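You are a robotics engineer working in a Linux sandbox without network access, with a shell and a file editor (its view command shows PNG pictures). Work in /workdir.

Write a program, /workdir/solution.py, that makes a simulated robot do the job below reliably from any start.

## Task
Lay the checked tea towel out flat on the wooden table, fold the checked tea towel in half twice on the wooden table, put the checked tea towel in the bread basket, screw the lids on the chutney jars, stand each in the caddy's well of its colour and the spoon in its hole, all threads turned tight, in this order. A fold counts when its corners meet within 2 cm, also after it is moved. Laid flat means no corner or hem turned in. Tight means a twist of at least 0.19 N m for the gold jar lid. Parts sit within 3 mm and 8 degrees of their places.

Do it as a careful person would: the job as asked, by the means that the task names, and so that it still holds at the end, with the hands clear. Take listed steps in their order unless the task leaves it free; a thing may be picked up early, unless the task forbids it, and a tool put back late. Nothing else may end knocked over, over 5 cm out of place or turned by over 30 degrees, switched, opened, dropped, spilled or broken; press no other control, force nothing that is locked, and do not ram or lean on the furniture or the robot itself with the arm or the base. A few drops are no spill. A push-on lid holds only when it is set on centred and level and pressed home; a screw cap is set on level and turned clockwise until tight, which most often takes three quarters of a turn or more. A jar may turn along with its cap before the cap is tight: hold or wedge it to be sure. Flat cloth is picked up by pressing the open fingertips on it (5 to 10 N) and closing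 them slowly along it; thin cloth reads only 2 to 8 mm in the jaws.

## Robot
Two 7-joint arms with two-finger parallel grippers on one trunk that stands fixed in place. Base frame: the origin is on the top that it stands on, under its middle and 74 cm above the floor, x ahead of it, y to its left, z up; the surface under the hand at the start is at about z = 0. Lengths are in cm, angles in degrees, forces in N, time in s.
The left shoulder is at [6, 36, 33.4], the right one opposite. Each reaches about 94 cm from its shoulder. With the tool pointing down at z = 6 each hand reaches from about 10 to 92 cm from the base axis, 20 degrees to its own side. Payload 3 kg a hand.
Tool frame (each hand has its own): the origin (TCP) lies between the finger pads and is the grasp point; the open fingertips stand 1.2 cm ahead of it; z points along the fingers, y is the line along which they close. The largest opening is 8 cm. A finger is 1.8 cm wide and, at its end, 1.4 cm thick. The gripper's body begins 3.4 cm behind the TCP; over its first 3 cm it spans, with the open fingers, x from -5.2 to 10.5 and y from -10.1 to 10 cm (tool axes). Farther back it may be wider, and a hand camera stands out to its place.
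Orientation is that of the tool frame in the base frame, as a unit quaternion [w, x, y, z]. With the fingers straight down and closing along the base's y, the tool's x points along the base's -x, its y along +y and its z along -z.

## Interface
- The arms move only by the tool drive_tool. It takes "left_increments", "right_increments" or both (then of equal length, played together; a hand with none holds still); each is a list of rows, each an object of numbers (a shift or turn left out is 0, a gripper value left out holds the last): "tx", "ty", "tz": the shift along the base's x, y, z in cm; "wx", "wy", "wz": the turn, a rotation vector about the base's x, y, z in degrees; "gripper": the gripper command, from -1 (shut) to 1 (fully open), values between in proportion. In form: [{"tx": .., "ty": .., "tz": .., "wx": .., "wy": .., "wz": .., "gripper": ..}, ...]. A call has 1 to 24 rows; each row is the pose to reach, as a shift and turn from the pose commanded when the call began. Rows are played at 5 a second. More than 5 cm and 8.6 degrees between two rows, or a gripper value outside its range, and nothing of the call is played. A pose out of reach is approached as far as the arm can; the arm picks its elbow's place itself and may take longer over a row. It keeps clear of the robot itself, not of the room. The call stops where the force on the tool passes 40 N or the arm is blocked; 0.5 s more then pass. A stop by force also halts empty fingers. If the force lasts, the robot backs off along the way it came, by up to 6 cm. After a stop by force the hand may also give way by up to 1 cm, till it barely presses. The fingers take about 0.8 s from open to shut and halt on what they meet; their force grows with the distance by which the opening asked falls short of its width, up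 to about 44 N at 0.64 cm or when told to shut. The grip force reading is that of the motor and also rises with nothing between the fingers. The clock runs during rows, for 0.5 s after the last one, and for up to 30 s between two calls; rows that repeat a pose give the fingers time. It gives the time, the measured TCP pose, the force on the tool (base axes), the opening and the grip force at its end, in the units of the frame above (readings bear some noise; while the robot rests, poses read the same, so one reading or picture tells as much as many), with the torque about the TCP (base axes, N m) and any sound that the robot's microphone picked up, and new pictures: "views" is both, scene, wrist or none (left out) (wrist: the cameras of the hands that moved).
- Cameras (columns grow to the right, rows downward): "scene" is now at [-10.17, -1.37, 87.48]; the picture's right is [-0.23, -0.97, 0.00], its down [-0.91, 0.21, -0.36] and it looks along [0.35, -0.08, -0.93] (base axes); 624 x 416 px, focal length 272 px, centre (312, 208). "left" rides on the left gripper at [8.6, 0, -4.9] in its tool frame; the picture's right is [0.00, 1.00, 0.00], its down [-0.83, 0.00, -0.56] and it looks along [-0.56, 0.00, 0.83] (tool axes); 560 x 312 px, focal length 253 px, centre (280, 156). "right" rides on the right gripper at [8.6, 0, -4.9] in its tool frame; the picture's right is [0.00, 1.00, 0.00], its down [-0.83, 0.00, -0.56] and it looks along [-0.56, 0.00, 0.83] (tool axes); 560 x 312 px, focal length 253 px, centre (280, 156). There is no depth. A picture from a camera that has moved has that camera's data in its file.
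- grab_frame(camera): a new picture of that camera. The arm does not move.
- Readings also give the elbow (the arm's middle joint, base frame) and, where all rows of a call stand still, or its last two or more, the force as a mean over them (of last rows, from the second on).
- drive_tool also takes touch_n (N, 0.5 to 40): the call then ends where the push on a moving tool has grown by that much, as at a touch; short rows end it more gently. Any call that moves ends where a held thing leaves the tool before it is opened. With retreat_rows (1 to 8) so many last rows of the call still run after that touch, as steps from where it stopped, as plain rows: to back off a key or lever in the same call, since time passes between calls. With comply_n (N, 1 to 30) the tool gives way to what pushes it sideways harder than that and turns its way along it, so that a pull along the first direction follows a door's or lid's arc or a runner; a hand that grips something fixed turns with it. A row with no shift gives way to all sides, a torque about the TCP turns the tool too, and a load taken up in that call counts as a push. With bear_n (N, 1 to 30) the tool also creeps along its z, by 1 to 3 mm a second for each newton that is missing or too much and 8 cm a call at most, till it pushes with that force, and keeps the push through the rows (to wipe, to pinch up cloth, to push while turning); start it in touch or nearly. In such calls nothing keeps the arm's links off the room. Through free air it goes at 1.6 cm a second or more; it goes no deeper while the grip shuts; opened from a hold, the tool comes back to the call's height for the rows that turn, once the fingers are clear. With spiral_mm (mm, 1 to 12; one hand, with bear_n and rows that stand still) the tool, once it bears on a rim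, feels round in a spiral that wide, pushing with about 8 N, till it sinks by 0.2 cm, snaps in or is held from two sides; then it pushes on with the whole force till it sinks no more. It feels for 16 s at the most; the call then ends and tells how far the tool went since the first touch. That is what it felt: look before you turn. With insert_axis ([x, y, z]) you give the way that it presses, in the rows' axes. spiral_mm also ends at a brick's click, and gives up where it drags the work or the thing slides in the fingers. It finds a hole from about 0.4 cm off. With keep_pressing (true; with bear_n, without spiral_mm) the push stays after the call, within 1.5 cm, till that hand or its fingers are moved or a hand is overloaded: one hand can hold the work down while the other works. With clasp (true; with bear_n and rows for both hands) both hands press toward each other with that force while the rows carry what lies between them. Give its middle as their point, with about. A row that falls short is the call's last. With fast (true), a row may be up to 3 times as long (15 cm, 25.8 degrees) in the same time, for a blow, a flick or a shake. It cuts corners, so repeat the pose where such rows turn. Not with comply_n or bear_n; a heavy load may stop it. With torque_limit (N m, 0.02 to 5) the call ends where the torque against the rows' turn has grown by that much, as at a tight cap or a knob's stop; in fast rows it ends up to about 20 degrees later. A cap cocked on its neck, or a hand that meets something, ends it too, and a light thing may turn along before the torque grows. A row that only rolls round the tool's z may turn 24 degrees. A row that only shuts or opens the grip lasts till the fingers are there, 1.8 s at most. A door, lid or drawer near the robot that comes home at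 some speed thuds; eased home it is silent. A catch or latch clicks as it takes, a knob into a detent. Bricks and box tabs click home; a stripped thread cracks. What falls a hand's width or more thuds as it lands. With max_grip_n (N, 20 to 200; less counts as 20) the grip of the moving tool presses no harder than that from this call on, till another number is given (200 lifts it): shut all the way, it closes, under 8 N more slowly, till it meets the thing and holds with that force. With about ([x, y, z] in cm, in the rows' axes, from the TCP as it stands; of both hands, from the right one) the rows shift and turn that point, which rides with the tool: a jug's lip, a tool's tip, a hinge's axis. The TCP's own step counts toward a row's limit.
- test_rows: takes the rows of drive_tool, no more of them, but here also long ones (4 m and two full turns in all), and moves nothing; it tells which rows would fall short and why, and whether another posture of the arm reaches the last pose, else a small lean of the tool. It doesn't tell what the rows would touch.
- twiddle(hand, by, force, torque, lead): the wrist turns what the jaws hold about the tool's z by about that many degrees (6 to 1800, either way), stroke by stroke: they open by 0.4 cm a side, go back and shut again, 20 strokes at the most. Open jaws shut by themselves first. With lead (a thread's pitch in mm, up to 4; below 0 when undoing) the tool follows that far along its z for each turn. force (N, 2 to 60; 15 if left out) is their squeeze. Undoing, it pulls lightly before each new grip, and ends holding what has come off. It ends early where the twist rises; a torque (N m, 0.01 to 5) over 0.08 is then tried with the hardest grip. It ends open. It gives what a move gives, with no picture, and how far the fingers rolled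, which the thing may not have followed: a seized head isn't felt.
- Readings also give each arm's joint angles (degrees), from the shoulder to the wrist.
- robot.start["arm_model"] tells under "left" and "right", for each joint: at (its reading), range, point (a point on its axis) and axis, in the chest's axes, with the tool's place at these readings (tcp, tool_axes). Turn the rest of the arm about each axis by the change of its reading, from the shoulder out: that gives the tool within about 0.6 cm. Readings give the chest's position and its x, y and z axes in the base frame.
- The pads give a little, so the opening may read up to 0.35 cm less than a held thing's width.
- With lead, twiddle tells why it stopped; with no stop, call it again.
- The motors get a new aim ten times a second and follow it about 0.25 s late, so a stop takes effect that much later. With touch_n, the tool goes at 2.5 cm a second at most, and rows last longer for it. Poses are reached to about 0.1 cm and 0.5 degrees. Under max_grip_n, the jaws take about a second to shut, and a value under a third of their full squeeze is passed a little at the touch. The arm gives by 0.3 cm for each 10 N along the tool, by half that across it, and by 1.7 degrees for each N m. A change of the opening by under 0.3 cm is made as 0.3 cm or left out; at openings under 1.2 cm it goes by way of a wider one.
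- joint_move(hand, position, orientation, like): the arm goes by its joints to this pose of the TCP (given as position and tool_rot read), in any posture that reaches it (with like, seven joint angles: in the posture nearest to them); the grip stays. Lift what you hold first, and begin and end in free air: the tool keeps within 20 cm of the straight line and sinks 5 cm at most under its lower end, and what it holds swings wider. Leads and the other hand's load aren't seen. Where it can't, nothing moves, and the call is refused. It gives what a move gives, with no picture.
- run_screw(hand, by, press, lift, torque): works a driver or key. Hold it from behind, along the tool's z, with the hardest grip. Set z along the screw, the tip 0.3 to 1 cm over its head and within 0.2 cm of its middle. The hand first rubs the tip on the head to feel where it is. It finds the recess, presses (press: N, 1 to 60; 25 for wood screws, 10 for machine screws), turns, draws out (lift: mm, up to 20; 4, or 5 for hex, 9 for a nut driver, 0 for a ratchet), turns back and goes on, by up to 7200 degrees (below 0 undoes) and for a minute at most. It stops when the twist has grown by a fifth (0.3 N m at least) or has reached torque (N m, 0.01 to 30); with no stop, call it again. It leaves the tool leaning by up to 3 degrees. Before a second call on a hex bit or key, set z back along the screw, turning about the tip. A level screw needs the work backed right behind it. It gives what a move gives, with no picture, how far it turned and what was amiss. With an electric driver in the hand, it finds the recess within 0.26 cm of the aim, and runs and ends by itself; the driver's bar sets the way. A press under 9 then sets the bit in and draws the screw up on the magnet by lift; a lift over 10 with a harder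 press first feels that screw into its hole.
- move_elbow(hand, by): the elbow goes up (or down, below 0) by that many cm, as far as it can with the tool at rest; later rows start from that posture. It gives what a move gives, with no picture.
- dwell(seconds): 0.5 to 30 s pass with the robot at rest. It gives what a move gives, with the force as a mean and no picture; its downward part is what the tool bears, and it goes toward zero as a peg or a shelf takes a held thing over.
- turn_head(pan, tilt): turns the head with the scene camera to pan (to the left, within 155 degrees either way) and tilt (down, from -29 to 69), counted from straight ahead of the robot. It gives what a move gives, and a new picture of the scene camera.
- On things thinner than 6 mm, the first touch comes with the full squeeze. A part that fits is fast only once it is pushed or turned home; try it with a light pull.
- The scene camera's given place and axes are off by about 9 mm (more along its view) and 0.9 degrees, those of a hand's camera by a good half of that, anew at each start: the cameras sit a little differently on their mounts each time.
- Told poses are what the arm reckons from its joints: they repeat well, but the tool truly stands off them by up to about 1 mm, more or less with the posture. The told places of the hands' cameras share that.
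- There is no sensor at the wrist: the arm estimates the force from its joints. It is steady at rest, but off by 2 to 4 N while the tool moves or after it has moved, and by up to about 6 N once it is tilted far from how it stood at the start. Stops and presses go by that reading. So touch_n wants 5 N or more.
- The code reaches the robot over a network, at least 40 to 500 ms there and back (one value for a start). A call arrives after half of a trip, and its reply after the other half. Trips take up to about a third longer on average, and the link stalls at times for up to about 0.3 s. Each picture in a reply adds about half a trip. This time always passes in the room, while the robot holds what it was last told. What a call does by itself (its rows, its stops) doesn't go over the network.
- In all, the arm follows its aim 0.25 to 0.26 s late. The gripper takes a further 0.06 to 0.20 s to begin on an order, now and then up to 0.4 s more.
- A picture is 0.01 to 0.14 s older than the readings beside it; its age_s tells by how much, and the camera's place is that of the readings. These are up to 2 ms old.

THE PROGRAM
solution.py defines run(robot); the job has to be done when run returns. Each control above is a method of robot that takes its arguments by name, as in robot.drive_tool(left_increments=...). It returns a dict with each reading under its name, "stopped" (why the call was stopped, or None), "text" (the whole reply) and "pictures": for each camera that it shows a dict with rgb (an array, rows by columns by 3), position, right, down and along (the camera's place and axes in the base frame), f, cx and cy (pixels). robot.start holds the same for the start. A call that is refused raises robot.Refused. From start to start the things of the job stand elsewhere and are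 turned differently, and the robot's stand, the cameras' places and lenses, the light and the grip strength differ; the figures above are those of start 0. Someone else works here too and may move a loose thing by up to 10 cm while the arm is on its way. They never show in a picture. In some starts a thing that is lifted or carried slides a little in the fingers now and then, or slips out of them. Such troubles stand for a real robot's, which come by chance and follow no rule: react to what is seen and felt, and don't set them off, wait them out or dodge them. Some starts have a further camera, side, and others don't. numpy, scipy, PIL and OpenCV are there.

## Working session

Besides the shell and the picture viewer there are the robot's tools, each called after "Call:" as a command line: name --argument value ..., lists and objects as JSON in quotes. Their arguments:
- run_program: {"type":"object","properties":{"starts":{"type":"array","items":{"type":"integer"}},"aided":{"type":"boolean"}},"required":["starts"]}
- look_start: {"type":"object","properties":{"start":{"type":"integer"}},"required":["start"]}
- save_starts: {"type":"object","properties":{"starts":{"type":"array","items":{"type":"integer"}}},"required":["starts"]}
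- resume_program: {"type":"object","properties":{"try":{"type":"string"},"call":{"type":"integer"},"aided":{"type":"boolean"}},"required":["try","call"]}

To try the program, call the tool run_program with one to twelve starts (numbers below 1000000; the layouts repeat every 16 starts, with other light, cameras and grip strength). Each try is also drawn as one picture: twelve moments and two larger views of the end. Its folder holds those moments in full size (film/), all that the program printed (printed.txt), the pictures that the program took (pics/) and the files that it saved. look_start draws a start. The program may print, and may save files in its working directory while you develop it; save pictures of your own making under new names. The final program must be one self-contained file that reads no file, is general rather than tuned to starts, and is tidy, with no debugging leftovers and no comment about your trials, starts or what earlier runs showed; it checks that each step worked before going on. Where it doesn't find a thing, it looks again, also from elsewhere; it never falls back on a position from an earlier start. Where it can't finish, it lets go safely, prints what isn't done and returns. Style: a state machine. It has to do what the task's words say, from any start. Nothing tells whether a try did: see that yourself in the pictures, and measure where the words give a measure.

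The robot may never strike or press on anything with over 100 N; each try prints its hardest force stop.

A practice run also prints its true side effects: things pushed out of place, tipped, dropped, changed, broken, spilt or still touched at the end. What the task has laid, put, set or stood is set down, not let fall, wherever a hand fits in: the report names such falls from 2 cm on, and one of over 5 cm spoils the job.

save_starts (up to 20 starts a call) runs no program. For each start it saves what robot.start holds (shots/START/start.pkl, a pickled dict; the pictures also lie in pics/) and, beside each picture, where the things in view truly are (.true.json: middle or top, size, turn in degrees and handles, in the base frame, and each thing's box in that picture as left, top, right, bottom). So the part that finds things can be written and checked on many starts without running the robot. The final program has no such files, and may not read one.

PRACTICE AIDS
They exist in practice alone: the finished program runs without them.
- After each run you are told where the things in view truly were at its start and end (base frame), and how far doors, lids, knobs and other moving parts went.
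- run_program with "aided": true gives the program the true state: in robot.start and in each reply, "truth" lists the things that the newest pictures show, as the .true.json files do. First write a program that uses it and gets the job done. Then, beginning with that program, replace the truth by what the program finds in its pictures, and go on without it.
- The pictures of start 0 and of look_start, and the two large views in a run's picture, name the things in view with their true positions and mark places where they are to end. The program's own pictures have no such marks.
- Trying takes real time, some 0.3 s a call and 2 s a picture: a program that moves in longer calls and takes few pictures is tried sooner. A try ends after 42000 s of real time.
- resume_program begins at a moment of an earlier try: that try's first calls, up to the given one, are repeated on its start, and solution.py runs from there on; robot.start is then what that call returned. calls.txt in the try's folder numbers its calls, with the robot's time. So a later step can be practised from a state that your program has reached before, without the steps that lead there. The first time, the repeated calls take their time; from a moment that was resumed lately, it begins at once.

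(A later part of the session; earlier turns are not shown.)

```bash
cd /workdir && cat src/g_towel.py
```

```text
# ---------------------------------------------------------------- the towel

CLEAR_AREA = vec(57.0, 29.2)  # the middle of the free part of the table that both hands reach
HANG_HEIGHT = 53.0
EDGE_INSET, EDGE_OPENING = 3.9, 4.5  # how far inside an edge the inner finger is set, and the jaws' opening
CRUMPLED, FLAT, HALVED, QUARTERED, IN_BASKET = range(5)
SIZE = {FLAT: (WIDTH, LENGTH), HALVED: (WIDTH / 2 + 0.2, LENGTH), QUARTERED: (LENGTH / 2 + 0.3, WIDTH / 2 + 0.2)}


def abreast(span, stations):
    """Paths for both hands side by side along y, from stations (x, y of the middle, z, tilt toward +x, lean).

    The lean tips the right hand, and with it its camera, over the towel and away from what stands beside it.
    """
    return {"left": [pose((x, y + span / 2), z, -90, 0, tilt) for x, y, z, tilt, _ in stations],
            "right": [pose((x, y - span / 2), z, 90, -lean, -tilt) for x, y, z, tilt, lean in stations]}


def hanging_from(xy, z=HANG_HEIGHT):
    """The left hand's pose for holding the towel up over a place, leaning outward to keep the wrist low."""
    return pose(xy, z, heading(np.asarray(xy) - SHOULDER["left"]), 50 * z / HANG_HEIGHT)


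def across_corner(corner, opening):
    """The grasp that closes across a corner's axis, with both fingers on the cloth."""
    return pose(corner.xy + (opening - 1.2) * toward(corner.inward), 0, corner.inward)


def along_edge(corner, side):
    """The grasp that gathers an edge next to its corner; `side` is 1 for the corner's left edge, -1 for its right."""
    along, inward = corner.inward + 45 * side, corner.inward - 45 * side
    return pose(corner.xy + 2.0 * toward(along) + (EDGE_INSET - EDGE_OPENING / 2) * toward(inward), 0, along)


class TowelWork:
    """States for the towel. Each one returns the state that follows.

    The towel is hung from one corner to find the opposite one, stretched between these two to bring
    out a third, and spread from a long edge. It is folded by lifting it at the crease to be, so that
    both halves hang alike, and dragging it down onto the table.
    """

    def __init__(self, worker):
        self.worker = worker
        self.stage = CRUMPLED
        self.posts = []  # what stands beside the clear area
        self.towel = None
        self.box = None
        self.laid = False  # whether the towel lies as `lay_flat` left it
        overview = Towel(View(worker.reading["pictures"]["scene"], Lens()), vec(37, -20), 55, last_row=np.inf)
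        self.place = overview.centre if overview.found else CLEAR_AREA  # where the towel was last seen

    def undone(self):
        return ["laying the towel flat", "folding the towel once", "folding the towel again",
                "putting the towel in the basket"][self.stage:]

    # ---- looking

    def look(self, hand, xy, height, reach=32.0):
        """The towel as seen from above a place."""
        yaws = [0.0] if norm(xy - CLEAR_AREA) < 1 else heading(xy - SHOULDER[hand]) + vec(0, -40, 40)
        self.worker.travel(hand, [view_pose(xy - height * math.tan(math.radians(27.5 + lean)) * toward(yaw), height, yaw, lean)
                                  for lean in (-18.5, -5, 10) for yaw in yaws], over=14.0)
        return Towel(self.worker.view(hand), xy, reach)

    def find_towel(self):
        """Looks from one place after another till a picture shows all of the towel."""
        self.worker.park("right")
        places = [self.place, CLEAR_AREA, vec(35, 0), vec(28, -22), vec(30, 30)]
        for _ in range(8):
            xy = places.pop(0)
            with contextlib.suppress(OutOfReach):
                towel = self.look("left", CLEAR_AREA if norm(xy - CLEAR_AREA) < 12 else xy, 47 if xy[1] > 0 else 38)
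                if towel.found and towel.area > 60:
                    self.towel, self.place = towel, towel.centre
                    if towel.whole or norm(towel.centre - xy) < 3:
                        return towel
                    places.insert(0, towel.centre)
            places.append(xy)
        raise Setback("the towel is not to be seen")

    def look_close(self, hand):
        """The towel as the hand sees it from over its grasp; it has to lie where it was seen before."""
        here = self.worker.pose(hand)[:2]
        towel = Towel(self.worker.view(hand), here, 16.0)
        if towel.found:
            rim = towel.outline[towel.grid.at(towel.in_sight, towel.outline) > 0.9]
            gaps = np.linalg.norm(rim[::3, None] - self.towel.outline[::3], axis=2).min(axis=1)
            if len(gaps) and np.percentile(gaps, 60) < 1.2:
                return towel
        raise Setback("the towel is no longer where it was")

    def confirm(self, hand, corner):
        """The same corner as the hand's camera sees it from close by."""
        return next((seen for seen in self.look_close(hand).corners() if norm(seen.xy - corner.xy) < 2.0), corner)

    def misfit(self, stage):
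        """How far the towel's outline is from the rectangle that it makes at this stage."""
        self.box, stray = self.towel.rectangle()
        return max(stray, *np.abs(vec(self.box.depth, self.box.breadth) - SIZE[stage]))

    def near_edge(self):
        """The two true corners of a long edge that faces the robot, the right one first, or None."""
        for right, left in itertools.permutations(self.towel.corners(), 2):
            along = heading(left.xy - right.xy)
            turns = (nearest_turn(right.inward - along + 45, 0), nearest_turn(left.inward - along + 135, 0))
            if LENGTH - 3.5 < norm(left.xy - right.xy) < LENGTH + 1 and abs(along - 90) < 30 and max(map(abs, turns)) < 22:
                return right, left
        return None

    # ---- handling

    def placed(self, hand, grasp, leans=(0, -8, -15, -25)):
        """The grasp within the wrist's range and at the least lean that keeps the hand clear, or None."""
        middle = mid_yaw(hand, grasp)
        yaw = np.clip(nearest_turn(grasp[3], middle), middle - YAW_RANGE + 8, middle + YAW_RANGE - 8)
        options = [pose(grasp, 1.3, yaw, lean) for lean in leans if 33 < norm(grasp[:2] - SHOULDER[hand]) < 78]
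        return next((p for p in options if min(room_at_back(p), clearance(p, 5.5, self.posts)) > 0.3), None)

    def hover(self, grasps, opening):
        """Brings the hands over their grasps; returns these as the hands can take them."""
        grasps = {hand: self.placed(hand, p) for hand, p in grasps.items()}
        if any(p is None for p in grasps.values()):
            raise Setback("there is no room for the hand at the towel")
        for hand in sorted(grasps):
            self.worker.travel(hand, at_height(grasps[hand], 13), over=13, opening=opening)
        return grasps

    def pinch_corner(self, hand, corner):
        """Pinches a corner across its axis, a little wider and farther in after each miss."""
        for opening in (5.0, 5.5, 6.0):
            grasp = self.hover({hand: across_corner(corner, opening)}, opening)[hand]
            corner = self.confirm(hand, corner)
            if self.worker.pinch({hand: pose(across_corner(corner, opening), *grasp[2:])}, opening):
                return
        raise Setback("the towel's corner could not be pinched")

    def pinch_edges(self, corners, sides):
        """Pinches the edges on these sides of these corners, given for each hand."""
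        grasps = self.hover({hand: along_edge(corners[hand], sides[hand]) for hand in corners}, EDGE_OPENING)
        self.pinch_all({hand: pose(along_edge(self.confirm(hand, corners[hand]), sides[hand]), *grasps[hand][2:])
                        for hand in corners}, EDGE_OPENING)

    def pinch_all(self, grasps, opening):
        """Pinches with these hands at once; a hand that misses tries again, wider."""
        for extra in (0.0, 0.5, 1.0):
            if self.worker.pinch(grasps, opening + extra):
                return
            grasps = {hand: p for hand, p in grasps.items() if not self.worker.has_cloth(hand)}
        raise Setback("the towel could not be pinched")

    def span(self):
        return norm(self.worker.pose("left")[:2] - self.worker.pose("right")[:2])

    def tauten(self, longest):
        """Draws the left hand away from the right till the cloth pulls; returns how far apart they end."""
        worker = self.worker
        left, right = worker.pose("left"), worker.pose("right")
        if not worker.move(left=pose((left[0], right[1] + longest), *left[2:]), step=0.4, opening=0, touch_n=6):
            worker.move(left=shifted(worker.pose("left"), (0, -1.0)), opening=0)
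        worker.check_cloth(*HANDS)
        return self.span()

    def spread(self, span):
        """Drags the towel that hangs from both hands away from the robot, so that its free edge lies smooth."""
        y = 27.5
        paths = abreast(span, [(40, y, 35, 0, 0), (40, y, 29, 0, 0), (57, y, 22, 30, 15)])
        paths["left"] += [pose((60, 44), 19, -90, 0, 25), pose((65, 43), 12, -40, 15), pose((66, 43), 3.5, -40, 15)]
        paths["right"] += [pose((59, 15), 19, 80, -5, -25), pose((63, 19), 12, 50, 15), pose((64, 20), 3.5, 50, 15)]
        self.worker.carry(**paths)
        self.worker.release(HANDS)
        self.place, self.laid = CLEAR_AREA, False

    def let_crease_down(self, hands):
        """Opens the jaws, and lays the ridge that stood in them down toward the robot with the far finger."""
        self.worker.play({hand: [{"gripper": gripper_value(3.0)}] for hand in hands})
        wipe = [{"tx": x, "tz": z, "wy": 8} for x, z in ((-0.6, 0), (-2.0, -0.2), (-3.4, -0.5), (-4.0, -0.5))]
        self.worker.play(dict.fromkeys(hands, wipe))
        self.worker.release(hands, 3.0)

    # ---- states

    def survey(self):
        """Looks at the towel and picks the step that brings it on from how it lies."""
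        towel = self.find_towel()
        if self.stage >= HALVED and self.misfit(self.stage) < 2.5:
            return self.fold_again if self.stage == HALVED else self.put_in_basket
        self.stage = CRUMPLED
        if self.misfit(FLAT) < 1.0 and towel.evenness(self.box) > 0.75 and len(towel.corners(0.65)) == 4:
            self.stage = FLAT
            return self.fold_once
        if self.laid and self.misfit(FLAT) < 3.5 and self.box.point(self.box.depth / 2, 0)[0] < 72.5:
            return self.smooth
        edge = self.near_edge()
        if edge and not self.laid and all(self.placed(hand, along_edge(corner, side)) is not None
                                          for hand, corner, side in zip(HANDS[::-1], edge, (1, -1))):
            return self.lay_flat
        right, left = towel.near_side()
        if towel.area > 0.45 * WIDTH * LENGTH and left[1] - right[1] > 27 and np.ptp(towel.outline[:, 1]) < LENGTH + 3:
            return self.spread_from_side
        return self.hang_from_corner

    def hang_from_corner(self):
        """Lifts the towel by one corner and trails it down, so that the opposite corner comes to lie at its end."""
        worker, towel = self.worker, self.towel
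        tips = [towel.tip(toward(heading(vec(55, 10) - towel.centre) + turn)) for turn in (0, 60, -60, 120, -120, 180)]
        corners = [corner for corner in towel.corners(0.6) + tips if norm(corner.xy - SHOULDER["left"]) > 42
                   and self.placed("left", across_corner(corner, 5.0)) is not None]
        if not corners:
            raise Setback("the towel lies out of reach")
        self.pinch_corner("left", corners[0])
        start, held = vec(42, -14), worker.pose("left")
        over = np.clip(towel.centre, (34, -24), (49, 36))
        worker.carry(left=[at_height(held, 8), hanging_from((held[:2] + over) / 2, 26), hanging_from(over),
                           hanging_from((41, (over[1] + start[1]) / 2)), hanging_from(start)], step=4.0)
        self.place = CLEAR_AREA
        worker.carry(left=[hanging_from((43, -8), 41), pose((47, 16), 27, -70, 20), pose((54, 51), 14, -90)], step=3.0)
        return self.stretch_diagonal

    def stretch_diagonal(self):
        """Takes the towel's end with the right hand and lays it down from its diagonal, the side corners trailing."""
        worker = self.worker
        self.towel = self.look("right", vec(49, 18), 32)
        if not self.towel.found:
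            raise Setback("the towel's end is not to be seen")
        self.pinch_corner("right", self.towel.tip(vec(0, -1)))
        worker.carry(**abreast(32, [(48, 29, 18, 0, 0), (47, 24, 31, 0, 0)]))
        span = self.tauten(45)
        y = 8.0 + span / 2
        worker.carry(**abreast(span, [(56, y, 31, 25, 15), (71, y, 31, 55, 15)]), step=4.0)
        paths = abreast(span, [(71, y, 25, 55, 20), (65, y, 21, 40, 20), (55, y, 12, 15, 15), (45, y, 4.5, 0, 5)])
        paths["left"].append(pose((41, 47), 3, -90))
        paths["right"].append(pose((40, 7), 3, 90))
        worker.carry(**paths, step=2.5)
        worker.release(["left"])
        return self.spread_from_edge

    def spread_from_edge(self):
        """Takes the other end of the long edge that the right hand holds, and spreads the towel from that edge."""
        worker = self.worker
        self.towel = towel = self.look("left", CLEAR_AREA, 47)
        held = worker.pose("right")[:2]
        corners = [corner for corner in towel.corners() if 31.5 < norm(corner.xy - held) < 40
                   and corner.xy[0] > held[0] + 8] if towel.found else []
        if not corners:
            worker.release(["right"])
            return self.survey
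        side = math.copysign(1, nearest_turn(heading(held - corners[0].xy) - corners[0].inward, 0))
        self.pinch_edges({"left": corners[0]}, {"left": side})
        worker.carry(left=[at_height(worker.pose("left"), 8)], right=[pose((44, 10), 10, 90)])
        worker.carry(**abreast(29, [(48, 25, 22, 0, 0), (44, 25, 35, 0, 0)]))
        self.spread(self.tauten(32))
        return self.survey

    def spread_from_side(self):
        """Takes a mostly open towel by the ends of its near side and spreads it anew, the other side up."""
        right, left = self.towel.near_side()
        along = heading(left - right)
        self.pinch_edges({"right": Corner(right + toward(along), along - 45, 0),
                          "left": Corner(left - toward(along), along - 135, 0)}, {"right": 1, "left": -1})
        span = self.span() - 1.5
        self.worker.carry(**abreast(span, [(47, 27.5, 18, 0, 0), (44, 27.5, 35, 0, 0)]))
        self.spread(span)
        return self.survey

    def lay_flat(self):
        """Takes the clean near edge by both ends and lays the towel down toward the robot."""
        worker = self.worker
        self.pinch_edges(dict(zip(("right", "left"), self.near_edge())), {"right": 1, "left": -1})
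        span, y = LENGTH - 4.2, CLEAR_AREA[1]
        worker.carry(**abreast(min(span, self.span()), [(47, y, 18, 0, 0), (52, y, 33, 15, 15)]), step=4.0)
        worker.carry(**abreast(span, [(72, y, 33, 55, 15)]), step=4.0)
        worker.carry(**abreast(span, [(72, y, 29, 55, 15), (67, y, 26, 45, 15), (57, y, 16.5, 20, 10),
                                      (46, y, 5, 0, 0), (42, y, 1.75, 0, 0)]), step=2.5)
        worker.play({hand: [{"tx": -w / 2, "gripper": gripper_value(w)} for w in (0, 1.25, 2.5, 2.5)] for hand in HANDS})
        worker.release(HANDS, 2.5)
        self.laid = True
        return self.survey

    def smooth(self):
        """Slides the towel by its far edge, which draws out what is tucked under at the near one."""
        worker, box = self.worker, self.box
        press = pose(box.point(box.depth / 2 - 2.2, 0), 0, box.yaw, 15)
        press[2] = contact_height(press, 1) - 0.33
        worker.move(left=[at_height(press, 12), at_height(press, 3)], opening=8.0)
        worker.move(left=press, step=0.3)
        worker.play({"left": [dict(zip(ROW_KEYS, 0.7 * i * box.ahead)) for i in range(1, 6)]})
        worker.move(left=shifted(worker.pose("left"), (-1, 0), 10))
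        return self.survey

    def fold_once(self):
        """Lifts the towel along its long middle line and drags it down doubled."""
        worker, box, span, y = self.worker, self.box, 28.0, CLEAR_AREA[1]
        grasps = self.hover({"left": pose(box.point(0, span / 2), 0, box.yaw - 90),
                             "right": pose(box.point(0, -span / 2), 0, box.yaw + 90)}, EDGE_OPENING)
        self.look_close("left")
        self.pinch_all(grasps, EDGE_OPENING)
        self.stage = CRUMPLED
        worker.carry(**abreast(span, [(57, y, 12, 0, 0), (62, y, 20, 20, 0), (71, y, 19, 45, 0)]))
        worker.carry(**abreast(span, [(71, y, 16, 45, 0), (66, y, 13, 35, 0), (58, y, 6, 20, 0), (48, y, 4, 15, 0),
                                      (45, y, 2.8, 0, 0)]), step=2.0)
        self.let_crease_down(HANDS)
        self.stage = HALVED
        return self.survey

    def fold_again(self):
        """Lifts the strip across its middle and drags it down doubled.

        Only next to the first crease does a pinch take both layers. The right hand lifts them there
        into a ridge, and the left hand takes hold of that ridge near the open edge.
        """
        worker, box, span = self.worker, self.box, 12.0
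        first = box.point(1.8 - box.depth / 2, 0)
        second = first + span * box.ahead
        worker.move(left=[pose((55, 44), 32, -90), pose((55, 44), 22, box.yaw - 180, 36)], opening=5.5)
        grasp = self.hover({"right": pose(first, 0, box.yaw)}, 5.5)["right"]
        self.look_close("right")
        if not worker.pinch({"right": grasp}, 5.5, layers=2):
            raise Setback("the towel could not be pinched")
        worker.carry(right=pose(first, 9, box.yaw, 12), step=1.5)
        worker.move(left=pose(second + 0.5 * box.ahead, 14, box.yaw - 180, 36))
        for z in (7.5, 5.8, 4.2):
            worker.move(left=pose(second, z, box.yaw - 180, 36), step=2.0, opening=5.5)
            worker.grip("left", 0)
            if worker.holds("left", 0.33, 2.5):
                break
            worker.grip("left", 5.5)
        worker.check_cloth(*HANDS)

        def pair(stations):
            return {hand: [pose(vec(x, y) + side * (span - 0.15) / 2 * toward(turn), z, turn - 90 - 90 * side, lean, side * tilt)
                           for x, y, z, turn, tilt in stations] for hand, side, lean in (("left", 1, 24), ("right", -1, 14))}

        middle, y = (first + second) / 2, 24.0
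        self.stage = CRUMPLED
        worker.carry(**pair([(*middle, 10, box.yaw, 0), (middle[0], y, 24, box.yaw, 0), (52, y, 24, 90, 0), (68, y, 24, 90, 30)]), step=2.5)
        worker.carry(**pair([(68, y, 20.5, 90, 30), (63, y, 17, 90, 25), (53, y, 6, 90, 15), (50, y, 4, 90, 15),
                             (46, y, 3.8, 90, 15)]), step=2.0)
        worker.release(HANDS, 3.5)
        self.stage = QUARTERED
        return self.survey

    def put_in_basket(self):
        return None

    def recover(self):
        """Lays down what the hands still hold, and gets them clear."""
        worker = self.worker
        holding = [hand for hand in HANDS if worker.has_cloth(hand) and worker.pose(hand)[2] > 6]
        for hand in HANDS:
            if hand not in holding:
                worker.release([hand])
                worker.park(hand)
        if holding:
            high = float(np.clip(max(worker.pose(hand)[2] for hand in holding), 12, 35))
            paths = abreast(float(np.clip(self.span(), 20, 28)), [(46, 27, high, 0, 0), (53, 27, 3.5, 0, 0)])
            self.place = CLEAR_AREA
            worker.move(**{hand: paths[hand] for hand in holding}, step=3.0)
            worker.release(holding)
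```

```bash
cd /workdir && cat src/a_base.py src/f_robot.py
```

```text
"""Folds the tea towel into the bread basket, closes the chutney jars and fills the caddy.

Lengths are in cm, angles in degrees and forces in N, all in the base frame. A pose is
[x, y, z, yaw, lean, roll]: with the last three at zero the fingers point down and close along y;
lean tips them toward the heading `yaw` (away from the hand camera), roll toward `yaw` + 90.
"""
import contextlib
import itertools
import math

import cv2
import numpy as np
from scipy import ndimage
from scipy.optimize import least_squares
from scipy.spatial.transform import Rotation

HANDS = ("left", "right")
SHOULDER = {"left": np.array([6.0, 36.0]), "right": np.array([6.0, -36.0])}
MID_YAW = {"left": -45.0, "right": 45.0}  # middle of the wrist's range, counted from the arm's heading
YAW_RANGE = 158.0
MAX_ROWS = 24
ROW_KEYS = ("tx", "ty", "tz", "wx", "wy", "wz")


class Setback(Exception):
    """A step did not work as planned; the state machine looks again and repeats it."""


class OutOfReach(Setback):
    """A hand did not get to a pose."""


# ---------------------------------------------------------------- geometry

def vec(*values):
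    return np.array(values, float)


def norm(v):
    return float(np.linalg.norm(v))


def unit(v):
    return np.asarray(v, float) / max(norm(v), 1e-9)


def heading(v):
    return math.degrees(math.atan2(v[1], v[0]))


def toward(angle):
    return vec(math.cos(math.radians(angle)), math.sin(math.radians(angle)))


def left_of(v):
    return vec(-v[1], v[0])


def nearest_turn(angle, wanted, period=360.0):
    """The angle, changed by whole periods, that lies nearest to `wanted`."""
    return (angle - wanted + period / 2) % period - period / 2 + wanted


def pose(xy, z, yaw=0.0, lean=0.0, roll=0.0):
    return vec(xy[0], xy[1], z, yaw, lean, roll)


def shifted(p, xy=(0.0, 0.0), z=0.0, yaw=0.0):
    return p + pose(xy, z, yaw)


def at_height(p, z):
    return pose(p, z, *p[3:])


def rotation(p):
    return Rotation.from_euler("ZXY", [p[3], p[5], 180.0 - p[4]], degrees=True)


def mid_yaw(hand, xy):
    """The yaw at which the wrist stands in the middle of its range over this place."""
    return heading(np.asarray(xy[:2]) - SHOULDER[hand]) + MID_YAW[hand]


def gripper_value(opening):
    return float(np.clip(opening / 4.0 - 1.0, -1.0, 1.0))


def rows_along(poses, opening=None):
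    """The rows that lead from the first of these poses through the others."""
    rows, turn = [], np.zeros(3)
    for p in poses[1:]:
        short = (rotation(p) * rotation(poses[0]).inv()).as_rotvec(degrees=True)
        turn = min((short + 360 * k * unit(short) for k in (-1, 0, 1)), key=lambda t, last=turn: norm(t - last))
        rows.append(dict(zip(ROW_KEYS, map(float, np.r_[p[:3] - poses[0][:3], turn]))))
        if opening is not None:
            rows[-1]["gripper"] = gripper_value(opening)
    return rows


# ---------------------------------------------------------------- motion

class Arms:
    """Moves the hands through poses and keeps the newest readings."""

    def __init__(self, robot):
        self.robot = robot
        self.reading = robot.start

    def call(self, name, **arguments):
        try:
            reply = getattr(self.robot, name)(**arguments)
        except self.robot.Refused as refusal:
            raise Setback(f"{name} was refused: {refusal}") from refusal
        if "left_position" in reply:
            self.reading = reply
        return reply

    def rotation(self, hand):
        w, x, y, z = self.reading[hand + "_tool_rot"]
        return Rotation.from_quat([x, y, z, w])

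    def pose(self, hand):
        position = self.reading[hand + "_position"]
        yaw, roll, pitch = self.rotation(hand).as_euler("ZXY", degrees=True)
        return vec(*position, nearest_turn(yaw, mid_yaw(hand, position)), nearest_turn(180.0 - pitch, 0.0), roll)

    def width(self, hand):
        return self.reading[hand + "_width"]

    def force(self, hand):
        return np.array(self.reading[hand + "_ft_force"], float)

    def stopped_by(self, words):
        return words in (self.reading["stopped"] or "")

    def play(self, rows, **options):
        """Plays raw rows, given for each hand; tells whether all of them were played."""
        increments = {hand + "_increments": list(hand_rows) for hand, hand_rows in rows.items()}
        return not self.call("drive_tool", **increments, **options)["stopped"]

    def _steps(self, paths, step):
        """Cuts the hands' paths into equally many poses that are short enough for a row each."""
        steps = {hand: [self.pose(hand)] for hand in paths}
        for index in range(max(len(path) for path in paths.values())):
            goals = [path[min(index, len(path) - 1)] for path in paths.values()]
            changes = [goal - steps[hand][-1] for hand, goal in zip(paths, goals)]
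            count = math.ceil(max(max(norm(c[:3]) / step, np.abs(c[3:]).sum() / 8.3, 1e-3) for c in changes))
            for hand, change in zip(paths, changes):
                start = steps[hand][-1]
                steps[hand] += [start + change * i / count for i in range(1, count + 1)]
        return steps

    def move(self, step=4.5, opening=None, touch_n=None, max_grip_n=None, **paths):
        """Moves each named hand to a pose or through a list of poses.

        Returns True on arrival and False where `touch_n` ended the move; any other stop is a setback.
        """
        paths = {hand: np.atleast_2d(np.array(path, float)) for hand, path in paths.items()}
        options = {key: value for key, value in (("touch_n", touch_n), ("max_grip_n", max_grip_n)) if value}
        steps = self._steps(paths, step)
        for first in range(0, len(next(iter(steps.values()))) - 1, MAX_ROWS):
            chunk = {hand: poses[first:first + MAX_ROWS + 1] for hand, poses in steps.items()}
            if not self.play({hand: rows_along(poses, opening) for hand, poses in chunk.items()}, **options):
                if touch_n and self.stopped_by("as was asked"):
                    return False
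                raise Setback(self.reading["stopped"].split(";")[0])
            for hand, poses in chunk.items():
                now = self.pose(hand)
                if norm(now[:3] - poses[-1][:3]) > 1.5 or (rotation(now) * rotation(poses[-1]).inv()).magnitude() > 0.15:
                    raise OutOfReach(f"the {hand} hand fell short of {np.round(poses[-1], 1).tolist()}")
        return True

    def lift(self, hand, z, **options):
        """Raises the hand straight up to this height, if it is lower."""
        if self.pose(hand)[2] < z - 0.2:
            self.move(**{hand: at_height(self.pose(hand), z)}, **options)

    def grip(self, hands, opening, **options):
        hands = [hands] if isinstance(hands, str) else hands
        self.play({hand: [{"gripper": gripper_value(opening)}] * 2 for hand in hands}, **options)

    def reaches(self, hand, path):
        """Tells whether the hand can follow this path from where it is."""
        corners = [self.pose(hand)] + list(np.atleast_2d(np.array(path, float)))
        poses = corners[:1]
        for a, b in zip(corners, corners[1:]):
            count = math.ceil(max(np.abs(b - a)[3:].sum() / 60.0, 1e-3))
            poses += [a + (b - a) * i / count for i in range(1, count + 1)]
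        reply = self.robot.test_rows(**{hand + "_increments": rows_along(poses)})
        return hand + " hand would fall short" not in reply


# ---------------------------------------------------------------- planning moves

FINGERTIP = 1.24  # how far the TCP stands over what the fingertips touch
PARKED = {"left": pose((48, 40), 30, -20), "right": pose((38, -52), 30, 30)}
HUB = {"left": pose((32, 10), 22, -60), "right": pose((25, 6), 18, 80)}
ROBOT_POSTS = [(6, 36, 9.5, 60), (6, -36, 9.5, 60), (0, 0, 7.5, 90)]  # x, y, radius and height
WRIST_POINTS = [(*(radius * toward(angle)), z) for angle in range(0, 360, 30)
                for radius, z in ((4.5, -11), (5, -16), (6, -21), (6, -27))]
WALL = 78.3
STAND_FRONT, STAND_END, STAND_TOP, STAND_SLOPE = 50.0, 3.0, 26.6, 2.1  # the wedge that is left to the leaflet


def hand_points(opening):
    """Points on the outside of the fingers, the gripper's body and its camera, in tool axes."""
    fingers = [(x, side * (opening / 2 + y), z) for side in (-1, 1) for x in (-0.9, 0.9)
               for z, thickness in ((1.2, 1.4), (-1.0, 2.0), (-3.4, 2.8)) for y in (0, thickness)]
    body = [(x, y, z) for x in (-3.2, 0, 3.2) for y in np.linspace(-10.2, 10.2, 11) for z in (-3.4, -10)]
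    camera = [(x, y, -4.7) for x in (-5.4, 5.5, 8, 10.9) for y in (-2, 0, 2)]
    return np.array(fingers + body + camera)


def clearance(p, opening, posts):
    """The least gap between the hand at this pose and a number of upright posts."""
    points, posts = rotation(p).apply(hand_points(opening)) + p[:3], np.array(posts + ROBOT_POSTS)
    beside = np.linalg.norm(points[:, None, :2] - posts[:, :2], axis=2) - posts[:, 2]
    return float(np.maximum(beside, points[:, None, 2] - posts[:, 3]).min())


def room_at_back(p):
    """The least gap between the hand and wrist at this pose and the wall or the leaflet before it."""
    x, y, z = (rotation(p).apply(np.r_[hand_points(5.0), WRIST_POINTS]) + p[:3]).T
    before = (z - STAND_SLOPE * (x - STAND_FRONT)) / math.hypot(1, STAND_SLOPE)
    return float(min(np.max([y - STAND_END, z - STAND_TOP, before], axis=0).min(), WALL - x.max()))


def contact_height(p, layers):
    """How high the TCP stands when the fingertips meet so many layers of cloth."""
    lean = math.radians(abs(p[4]))
    return FINGERTIP * math.cos(lean) + 0.9 * math.sin(lean) + 0.1 + 0.06 * layers


class Worker(Arms):
    """The arms together with their cameras."""

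    def __init__(self, robot):
        super().__init__(robot)
        self.lenses = {hand: Lens() for hand in HANDS}

    def view(self, hand):
        return View(self.call("grab_frame", camera=hand)["pictures"][hand], self.lenses[hand])

    def route(self, hand, goal, over):
        """A clear way to the goal that stays at the height `over` or above and is in reach, or None."""
        now = self.pose(hand)
        rise, arrive = (at_height(p, max(p[2], over)) for p in (now, goal))
        hub = at_height(HUB[hand], max(HUB[hand][2], over))
        margin = min(3.0, room_at_back(now), room_at_back(goal)) - 0.3
        aside = shifted(now, 16 * unit(SHOULDER[hand] + (25, 0) - now[:2]), 4)
        for path in ([rise, arrive, goal], [rise, pose(hub, hub[2], *now[3:]), hub, arrive, goal],
                     [shifted(now, z=4), aside, at_height(aside, max(aside[2], over)), arrive, goal]):
            passed = np.concatenate([np.linspace(a, b, 15) for a, b in zip(path, path[1:])])
            if min(map(room_at_back, passed)) > margin and self.reaches(hand, path):
                return path
        return None

    def travel(self, hand, goals, over=16.0, **options):
        """Goes to the first of these poses that can be reached, and returns it."""
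        for goal in np.atleast_2d(goals):
            path = self.route(hand, goal, over)
            if path is not None:
                with contextlib.suppress(OutOfReach):
                    self.move(**{hand: path}, **options)
                    return goal
        raise OutOfReach(f"the {hand} hand cannot reach {np.round(np.atleast_2d(goals)[0], 1).tolist()}")

    def look_down(self, hand, xy, height, lean=-22.0, over=16.0):
        """A picture from straight above a place."""
        side = 1 if hand == "right" else -1
        self.travel(hand, [view_pose(xy, height, side * yaw, lean) for yaw in (45, 10, 80, -25, 120)], over)
        return self.view(hand)

    def feel_down(self, hand, z, step=0.5, force=6):
        """Lowers the hand toward this height till it touches something; returns the height where it stands."""
        self.move(**{hand: at_height(self.pose(hand), z)}, step=step, touch_n=force)
        return self.pose(hand)[2]

    def holds(self, hand, least, most):
        return least < self.width(hand) < most and self.reading[hand + "_gripper_force"] > 2

    def park(self, hand):
        if norm(self.pose(hand)[:3] - PARKED[hand][:3]) > 1:
            self.travel(hand, PARKED[hand], over=22.0)

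    def pinch(self, grasps, opening, layers=1, sweep=None):
        """Presses the open fingertips on flat cloth and closes them slowly along it; tells whether they hold it.

        With `sweep`, a direction, the finger on that side stays put and the other one goes the whole way.
        """
        touch = {hand: contact_height(p, layers) for hand, p in grasps.items()}
        self.move(**{hand: at_height(p, touch[hand] + 2.5) for hand, p in grasps.items()}, opening=opening, step=3.0)
        descent = [{"tz": z - 2.5} for z in (1.5, 0.8, 0.45, 0.3, 0.2, 0.1, 0.0, -0.1, -0.2, -0.27, -0.27)]
        self.play({hand: descent for hand in grasps})
        rise = {hand: float(np.clip(self.pose(hand)[2] - touch[hand], -0.15, 0.6)) for hand in grasps}
        for _ in range(3):
            widths = np.r_[np.linspace(opening, 0, math.ceil(opening / 0.72) + 1)[1:], 0, 0]
            shifts = np.outer((opening - np.maximum(widths, min(0.8, opening))) / 2, (0, 0) if sweep is None else sweep)
            if self.play({hand: [{"gripper": gripper_value(width), "tx": x + 0.001 * i, "ty": y, "tz": rise[hand]}
                                 for i, (width, (x, y)) in enumerate(zip(widths, shifts))] for hand in grasps}):
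                break
            opening, rise = max(0.1, *(self.width(hand) for hand in grasps)), dict.fromkeys(grasps, -0.1)
        self.move(**{hand: at_height(self.pose(hand), touch[hand] + 2.0) for hand in grasps}, opening=0, step=1.5)
        return all(self.has_cloth(hand) for hand in grasps)

    def has_cloth(self, hand):
        return self.holds(hand, 0.1, 2.5)

    def check_cloth(self, *hands):
        for hand in hands:
            if not self.has_cloth(hand):
                raise Setback(f"the {hand} hand has no hold on the towel")

    def carry(self, step=3.0, **paths):
        self.move(step=step, opening=0, **paths)
        self.check_cloth(*paths)

    def release(self, hands, opening=3.5, z=12.0):
        """Opens the fingers and raises the hands straight up."""
        self.play({hand: [{"gripper": gripper_value(opening)}] for hand in hands})
        self.move(**{hand: at_height(self.pose(hand), max(z, self.pose(hand)[2])) for hand in hands})
```

```bash
cd /workdir; cat dev/clib.py; cat dev/r3.py; cat dev/resume.txt; cat dev/build.sh; ls dev
```

```text
MOUNTS = {}
def tw():
    t = true('towel'); return '' if not t else 'open %.2f top %.1f ' % (t[0]['lies_open'], t[0]['top_z']) + str(t[0]['own_corners']).replace(' ', '')
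def instrument(w, T):
    _look = TowelWork.look
    def look(self, hand, xy, *a, **k):
        r = _look(self, hand, xy, *a, **k); s = ''
        if r.found:
            b, st = r.rectangle(); s = '%s %.1fx%.1f y%.1f s%.2f e%.2f' % (b.centre, b.depth, b.breadth, b.yaw, st, r.evenness(b) if min(b.depth, b.breadth) > 8 else 0) + ' ' + ' '.join('(%.1f,%.1f|%.2f)' % (*c.xy, c.likeness) for c in r.corners(.6))
        log('   look', hand[0], r.found and r.whole, s, '\n        ', tw()); return r
    TowelWork.look = look
    _p = Worker.pinch
    def pinch(self, g, *a, **k):
        try: return _p(self, g, *a, **k)
        finally: log('   pinch', *['%s %s w%.2f' % (h[0], g[h][[0, 1, 3]], self.width(h)) for h in g])
    Worker.pinch = pinch
    _t = TowelWork.tauten
    def taut(self, l):
        r = _t(self, l); log('   taut %.1f' % r, w.force('left')); return r
    TowelWork.tauten = taut
def machine(w, T, state, limit=14, stop=()):
    n = 0
    while state and n < limit and state.__name__ not in stop:
        n += 1; log(state.__name__, w.reading['time_s'], 'call', NCALL[0])
        try: state = state()
        except Setback as e:
            log('SETBACK', e)
            try: T.recover()
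            except Setback as e: log('SETBACK in recover', e)
            state = T.survey
    log('end', w.reading['time_s'], 'call', NCALL[0], round(time.time() - _T0))
    pickle.dump(TRUTH.get('all'), open('truth.pkl', 'wb'))
def restore(robot):
    """dev/resume.txt: one line per resume, 'rundir stage laid state stop1,stop2'"""
    spec = open('/workdir/dev/resume.txt').read().split('\n')[variant()].split(); log(spec)
    w = Worker(robot); w.reading = dict(w.reading); w.reading['pictures'] = pickle.load(open('/workdir/shots/0/start.pkl', 'rb'))['pictures']
    J = JarWork(w); T = TowelWork(w); instrument(w, T)
    for line in open('/workdir/runs/%s/log.txt' % spec[0]):
        k, _, v = line.partition(' ')
        if k in ('MOUNTS', 'WOOD', 'POSTS'): log(line.strip()); v = eval(v)
        if k == 'MOUNTS':
            for l, m in zip(w.lenses.values(), v): l.mount = np.array(m)
        if k == 'WOOD':
            for l, m in zip(w.lenses.values(), v): l.wood = np.array(m)
        if k == 'POSTS': T.posts = [tuple(p) for p in v]
    T.place = CLEAR_AREA; T.stage = int(spec[1]); T.laid = bool(int(spec[2])); NCALL[0] = int(spec[3])
    if 'left_position' not in w.reading: w.call('dwell', seconds=0.5)
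    return w, J, T, spec[4:]
def see(w, tag):
    w.call('grab_frame', camera='scene'); log('  ', tag, tw())
def watch(w):
    _c, _g = Worker.carry, Worker.grip
    def carry(self, *a, **k):
        _c(self, *a, **k); see(self, 'carried')
    def grip(self, h, o, **k):
        if o == 0: self.view(h)
        _g(self, h, o, **k); log('   grip', h, o, self.width(h))
    Worker.carry, Worker.grip = carry, grip
def grab(T):
    worker, box, span = T.worker, T.box, 12.0
    first = box.point(1.8 - box.depth / 2, 0); second = first + span * box.ahead
    worker.move(left=[pose((55, 44), 32, -90), pose((55, 44), 22, box.yaw - 180, 36)], opening=5.5)
    grasp = T.hover({"right": pose(first, 0, box.yaw)}, 5.5)["right"]
    worker.pinch({"right": grasp}, 5.5, layers=2)
    worker.carry(right=pose(first, 9, box.yaw, 12), step=1.5)
    worker.move(left=pose(second + 0.5 * box.ahead, 14, box.yaw - 180, 36))
    for z in (7.5, 5.8, 4.2):
        worker.move(left=pose(second, z, box.yaw - 180, 36), step=2.0, opening=5.5)
        worker.grip("left", 0)
        if worker.holds("left", 0.33, 2.5): break
        worker.grip("left", 5.5)
    return first, second
def pair(stations, span=12):
    return {hand: [pose(vec(x, y) + side * (span - 0.15) / 2 * toward(turn), z, turn - 90 - 90 * side, lean, side * tilt)
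                   for x, y, z, turn, tilt in stations] for hand, side, lean in (("left", 1, 24), ("right", -1, 14))}
def over_edge(w, x, lean):
    P = lambda y, z, t: pose((x, y), z, 0, lean, t)
    w.carry(left=[P(42, 25, 0), P(53, 24, 25)]); w.view('left')
    w.carry(left=[P(53, 13, 30), P(47, 11, 35)], step=2.0); w.view('left')
    w.carry(left=[P(38, 6.5, 30), P(30, 4.5, 20), P(23, 3.8, 15)], step=2.0)
    w.release(['left'], 3.0)
def run(robot):
    w, J, T, spec = restore(robot); watch(w); v = int(spec[0])
    T.find_towel(); T.misfit(HALVED); box = T.box
    first, second = grab(T); middle, y = (first + second) / 2, 24.0
    if v == 0:
        w.carry(**pair([(*middle, 10, box.yaw, 0), (middle[0], y, 24, box.yaw, 0), (52, y, 24, 90, 0), (71, y, 24, 90, 40)]), step=2.5); w.view('left')
        w.carry(**pair([(71, y, 20.5, 90, 40), (63, y, 17, 90, 30)]), step=2.0); w.view('left')
        w.carry(**pair([(55, y, 7, 90, 15), (52, y, 4.5, 90, 15), (49, y, 3.8, 90, 15)]), step=2.0); w.view('left')
        w.release(HANDS, 3.5); T.find_towel(); T.misfit(QUARTERED); box = T.box; log('call', NCALL[0])
        g = T.hover({'left': pose(box.point(EDGE_INSET - 2.5 - box.depth / 2, 0), 0, box.yaw - 90)}, 5.0)
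        w.pinch(g, 5.0, layers=4, sweep=box.ahead); p = w.pose('left')
        w.carry(left=[at_height(p, 5), shifted(at_height(p, 15), 5 * box.ahead), shifted(at_height(p, 25), 8 * box.ahead)], step=2.5)
        over_edge(w, 55, 0)
    else:
        w.carry(**pair([(*middle, 10, box.yaw, 0), (middle[0], y, 25, box.yaw, 0)]), step=2.5)
        w.grip('right', 4.0); p = w.pose('right'); w.move(right=[shifted(p, (-3, 0), 4), shifted(p, (-8, -14), 6)]); w.park('right'); w.view('left')
        w.carry(left=pose((52, 30), 25, -90, 24))
        over_edge(w, 51, 24)
    T.find_towel(); log('end call', NCALL[0])
063_start4 2 1 165 0
063_start4 2 1 165 1
#!/bin/bash
cd /workdir; cat src/[a-y]_*.py dev/dbg.py "$@" > solution.py; python3 -m py_compile solution.py && (python3 -m pyflakes solution.py 2>/dev/null | head)
build.sh
c1.py
cam.py
clib.py
data.py
dbg.py
env.py
j1.py
j2.py
j3.py
kin.py
last.sh
leaf.py
lg.sh
lib0.py
mont.py
montr.py
mv.py
r1.py
r2.py
r3.py
resume.txt
shelf.py
t1.py
t10.py
t11.py
t11lib.py
t12.py
t13.py
t14.py
t15.py
t16.py
t17.py
t18.py
t19.py
t2.py
t20.py
t21.py
t22.py
t22lib.py
t23.py
t24.py
t25.py
t26.py
t27.py
t28.py
t29.py
t3.py
t4.py
t5.py
t6.py
t7.py
t8.py
t9.py
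v1.py
v2.py
v3.py
v4.py
v5.py
v6.py
variant.txt
x1.py
```

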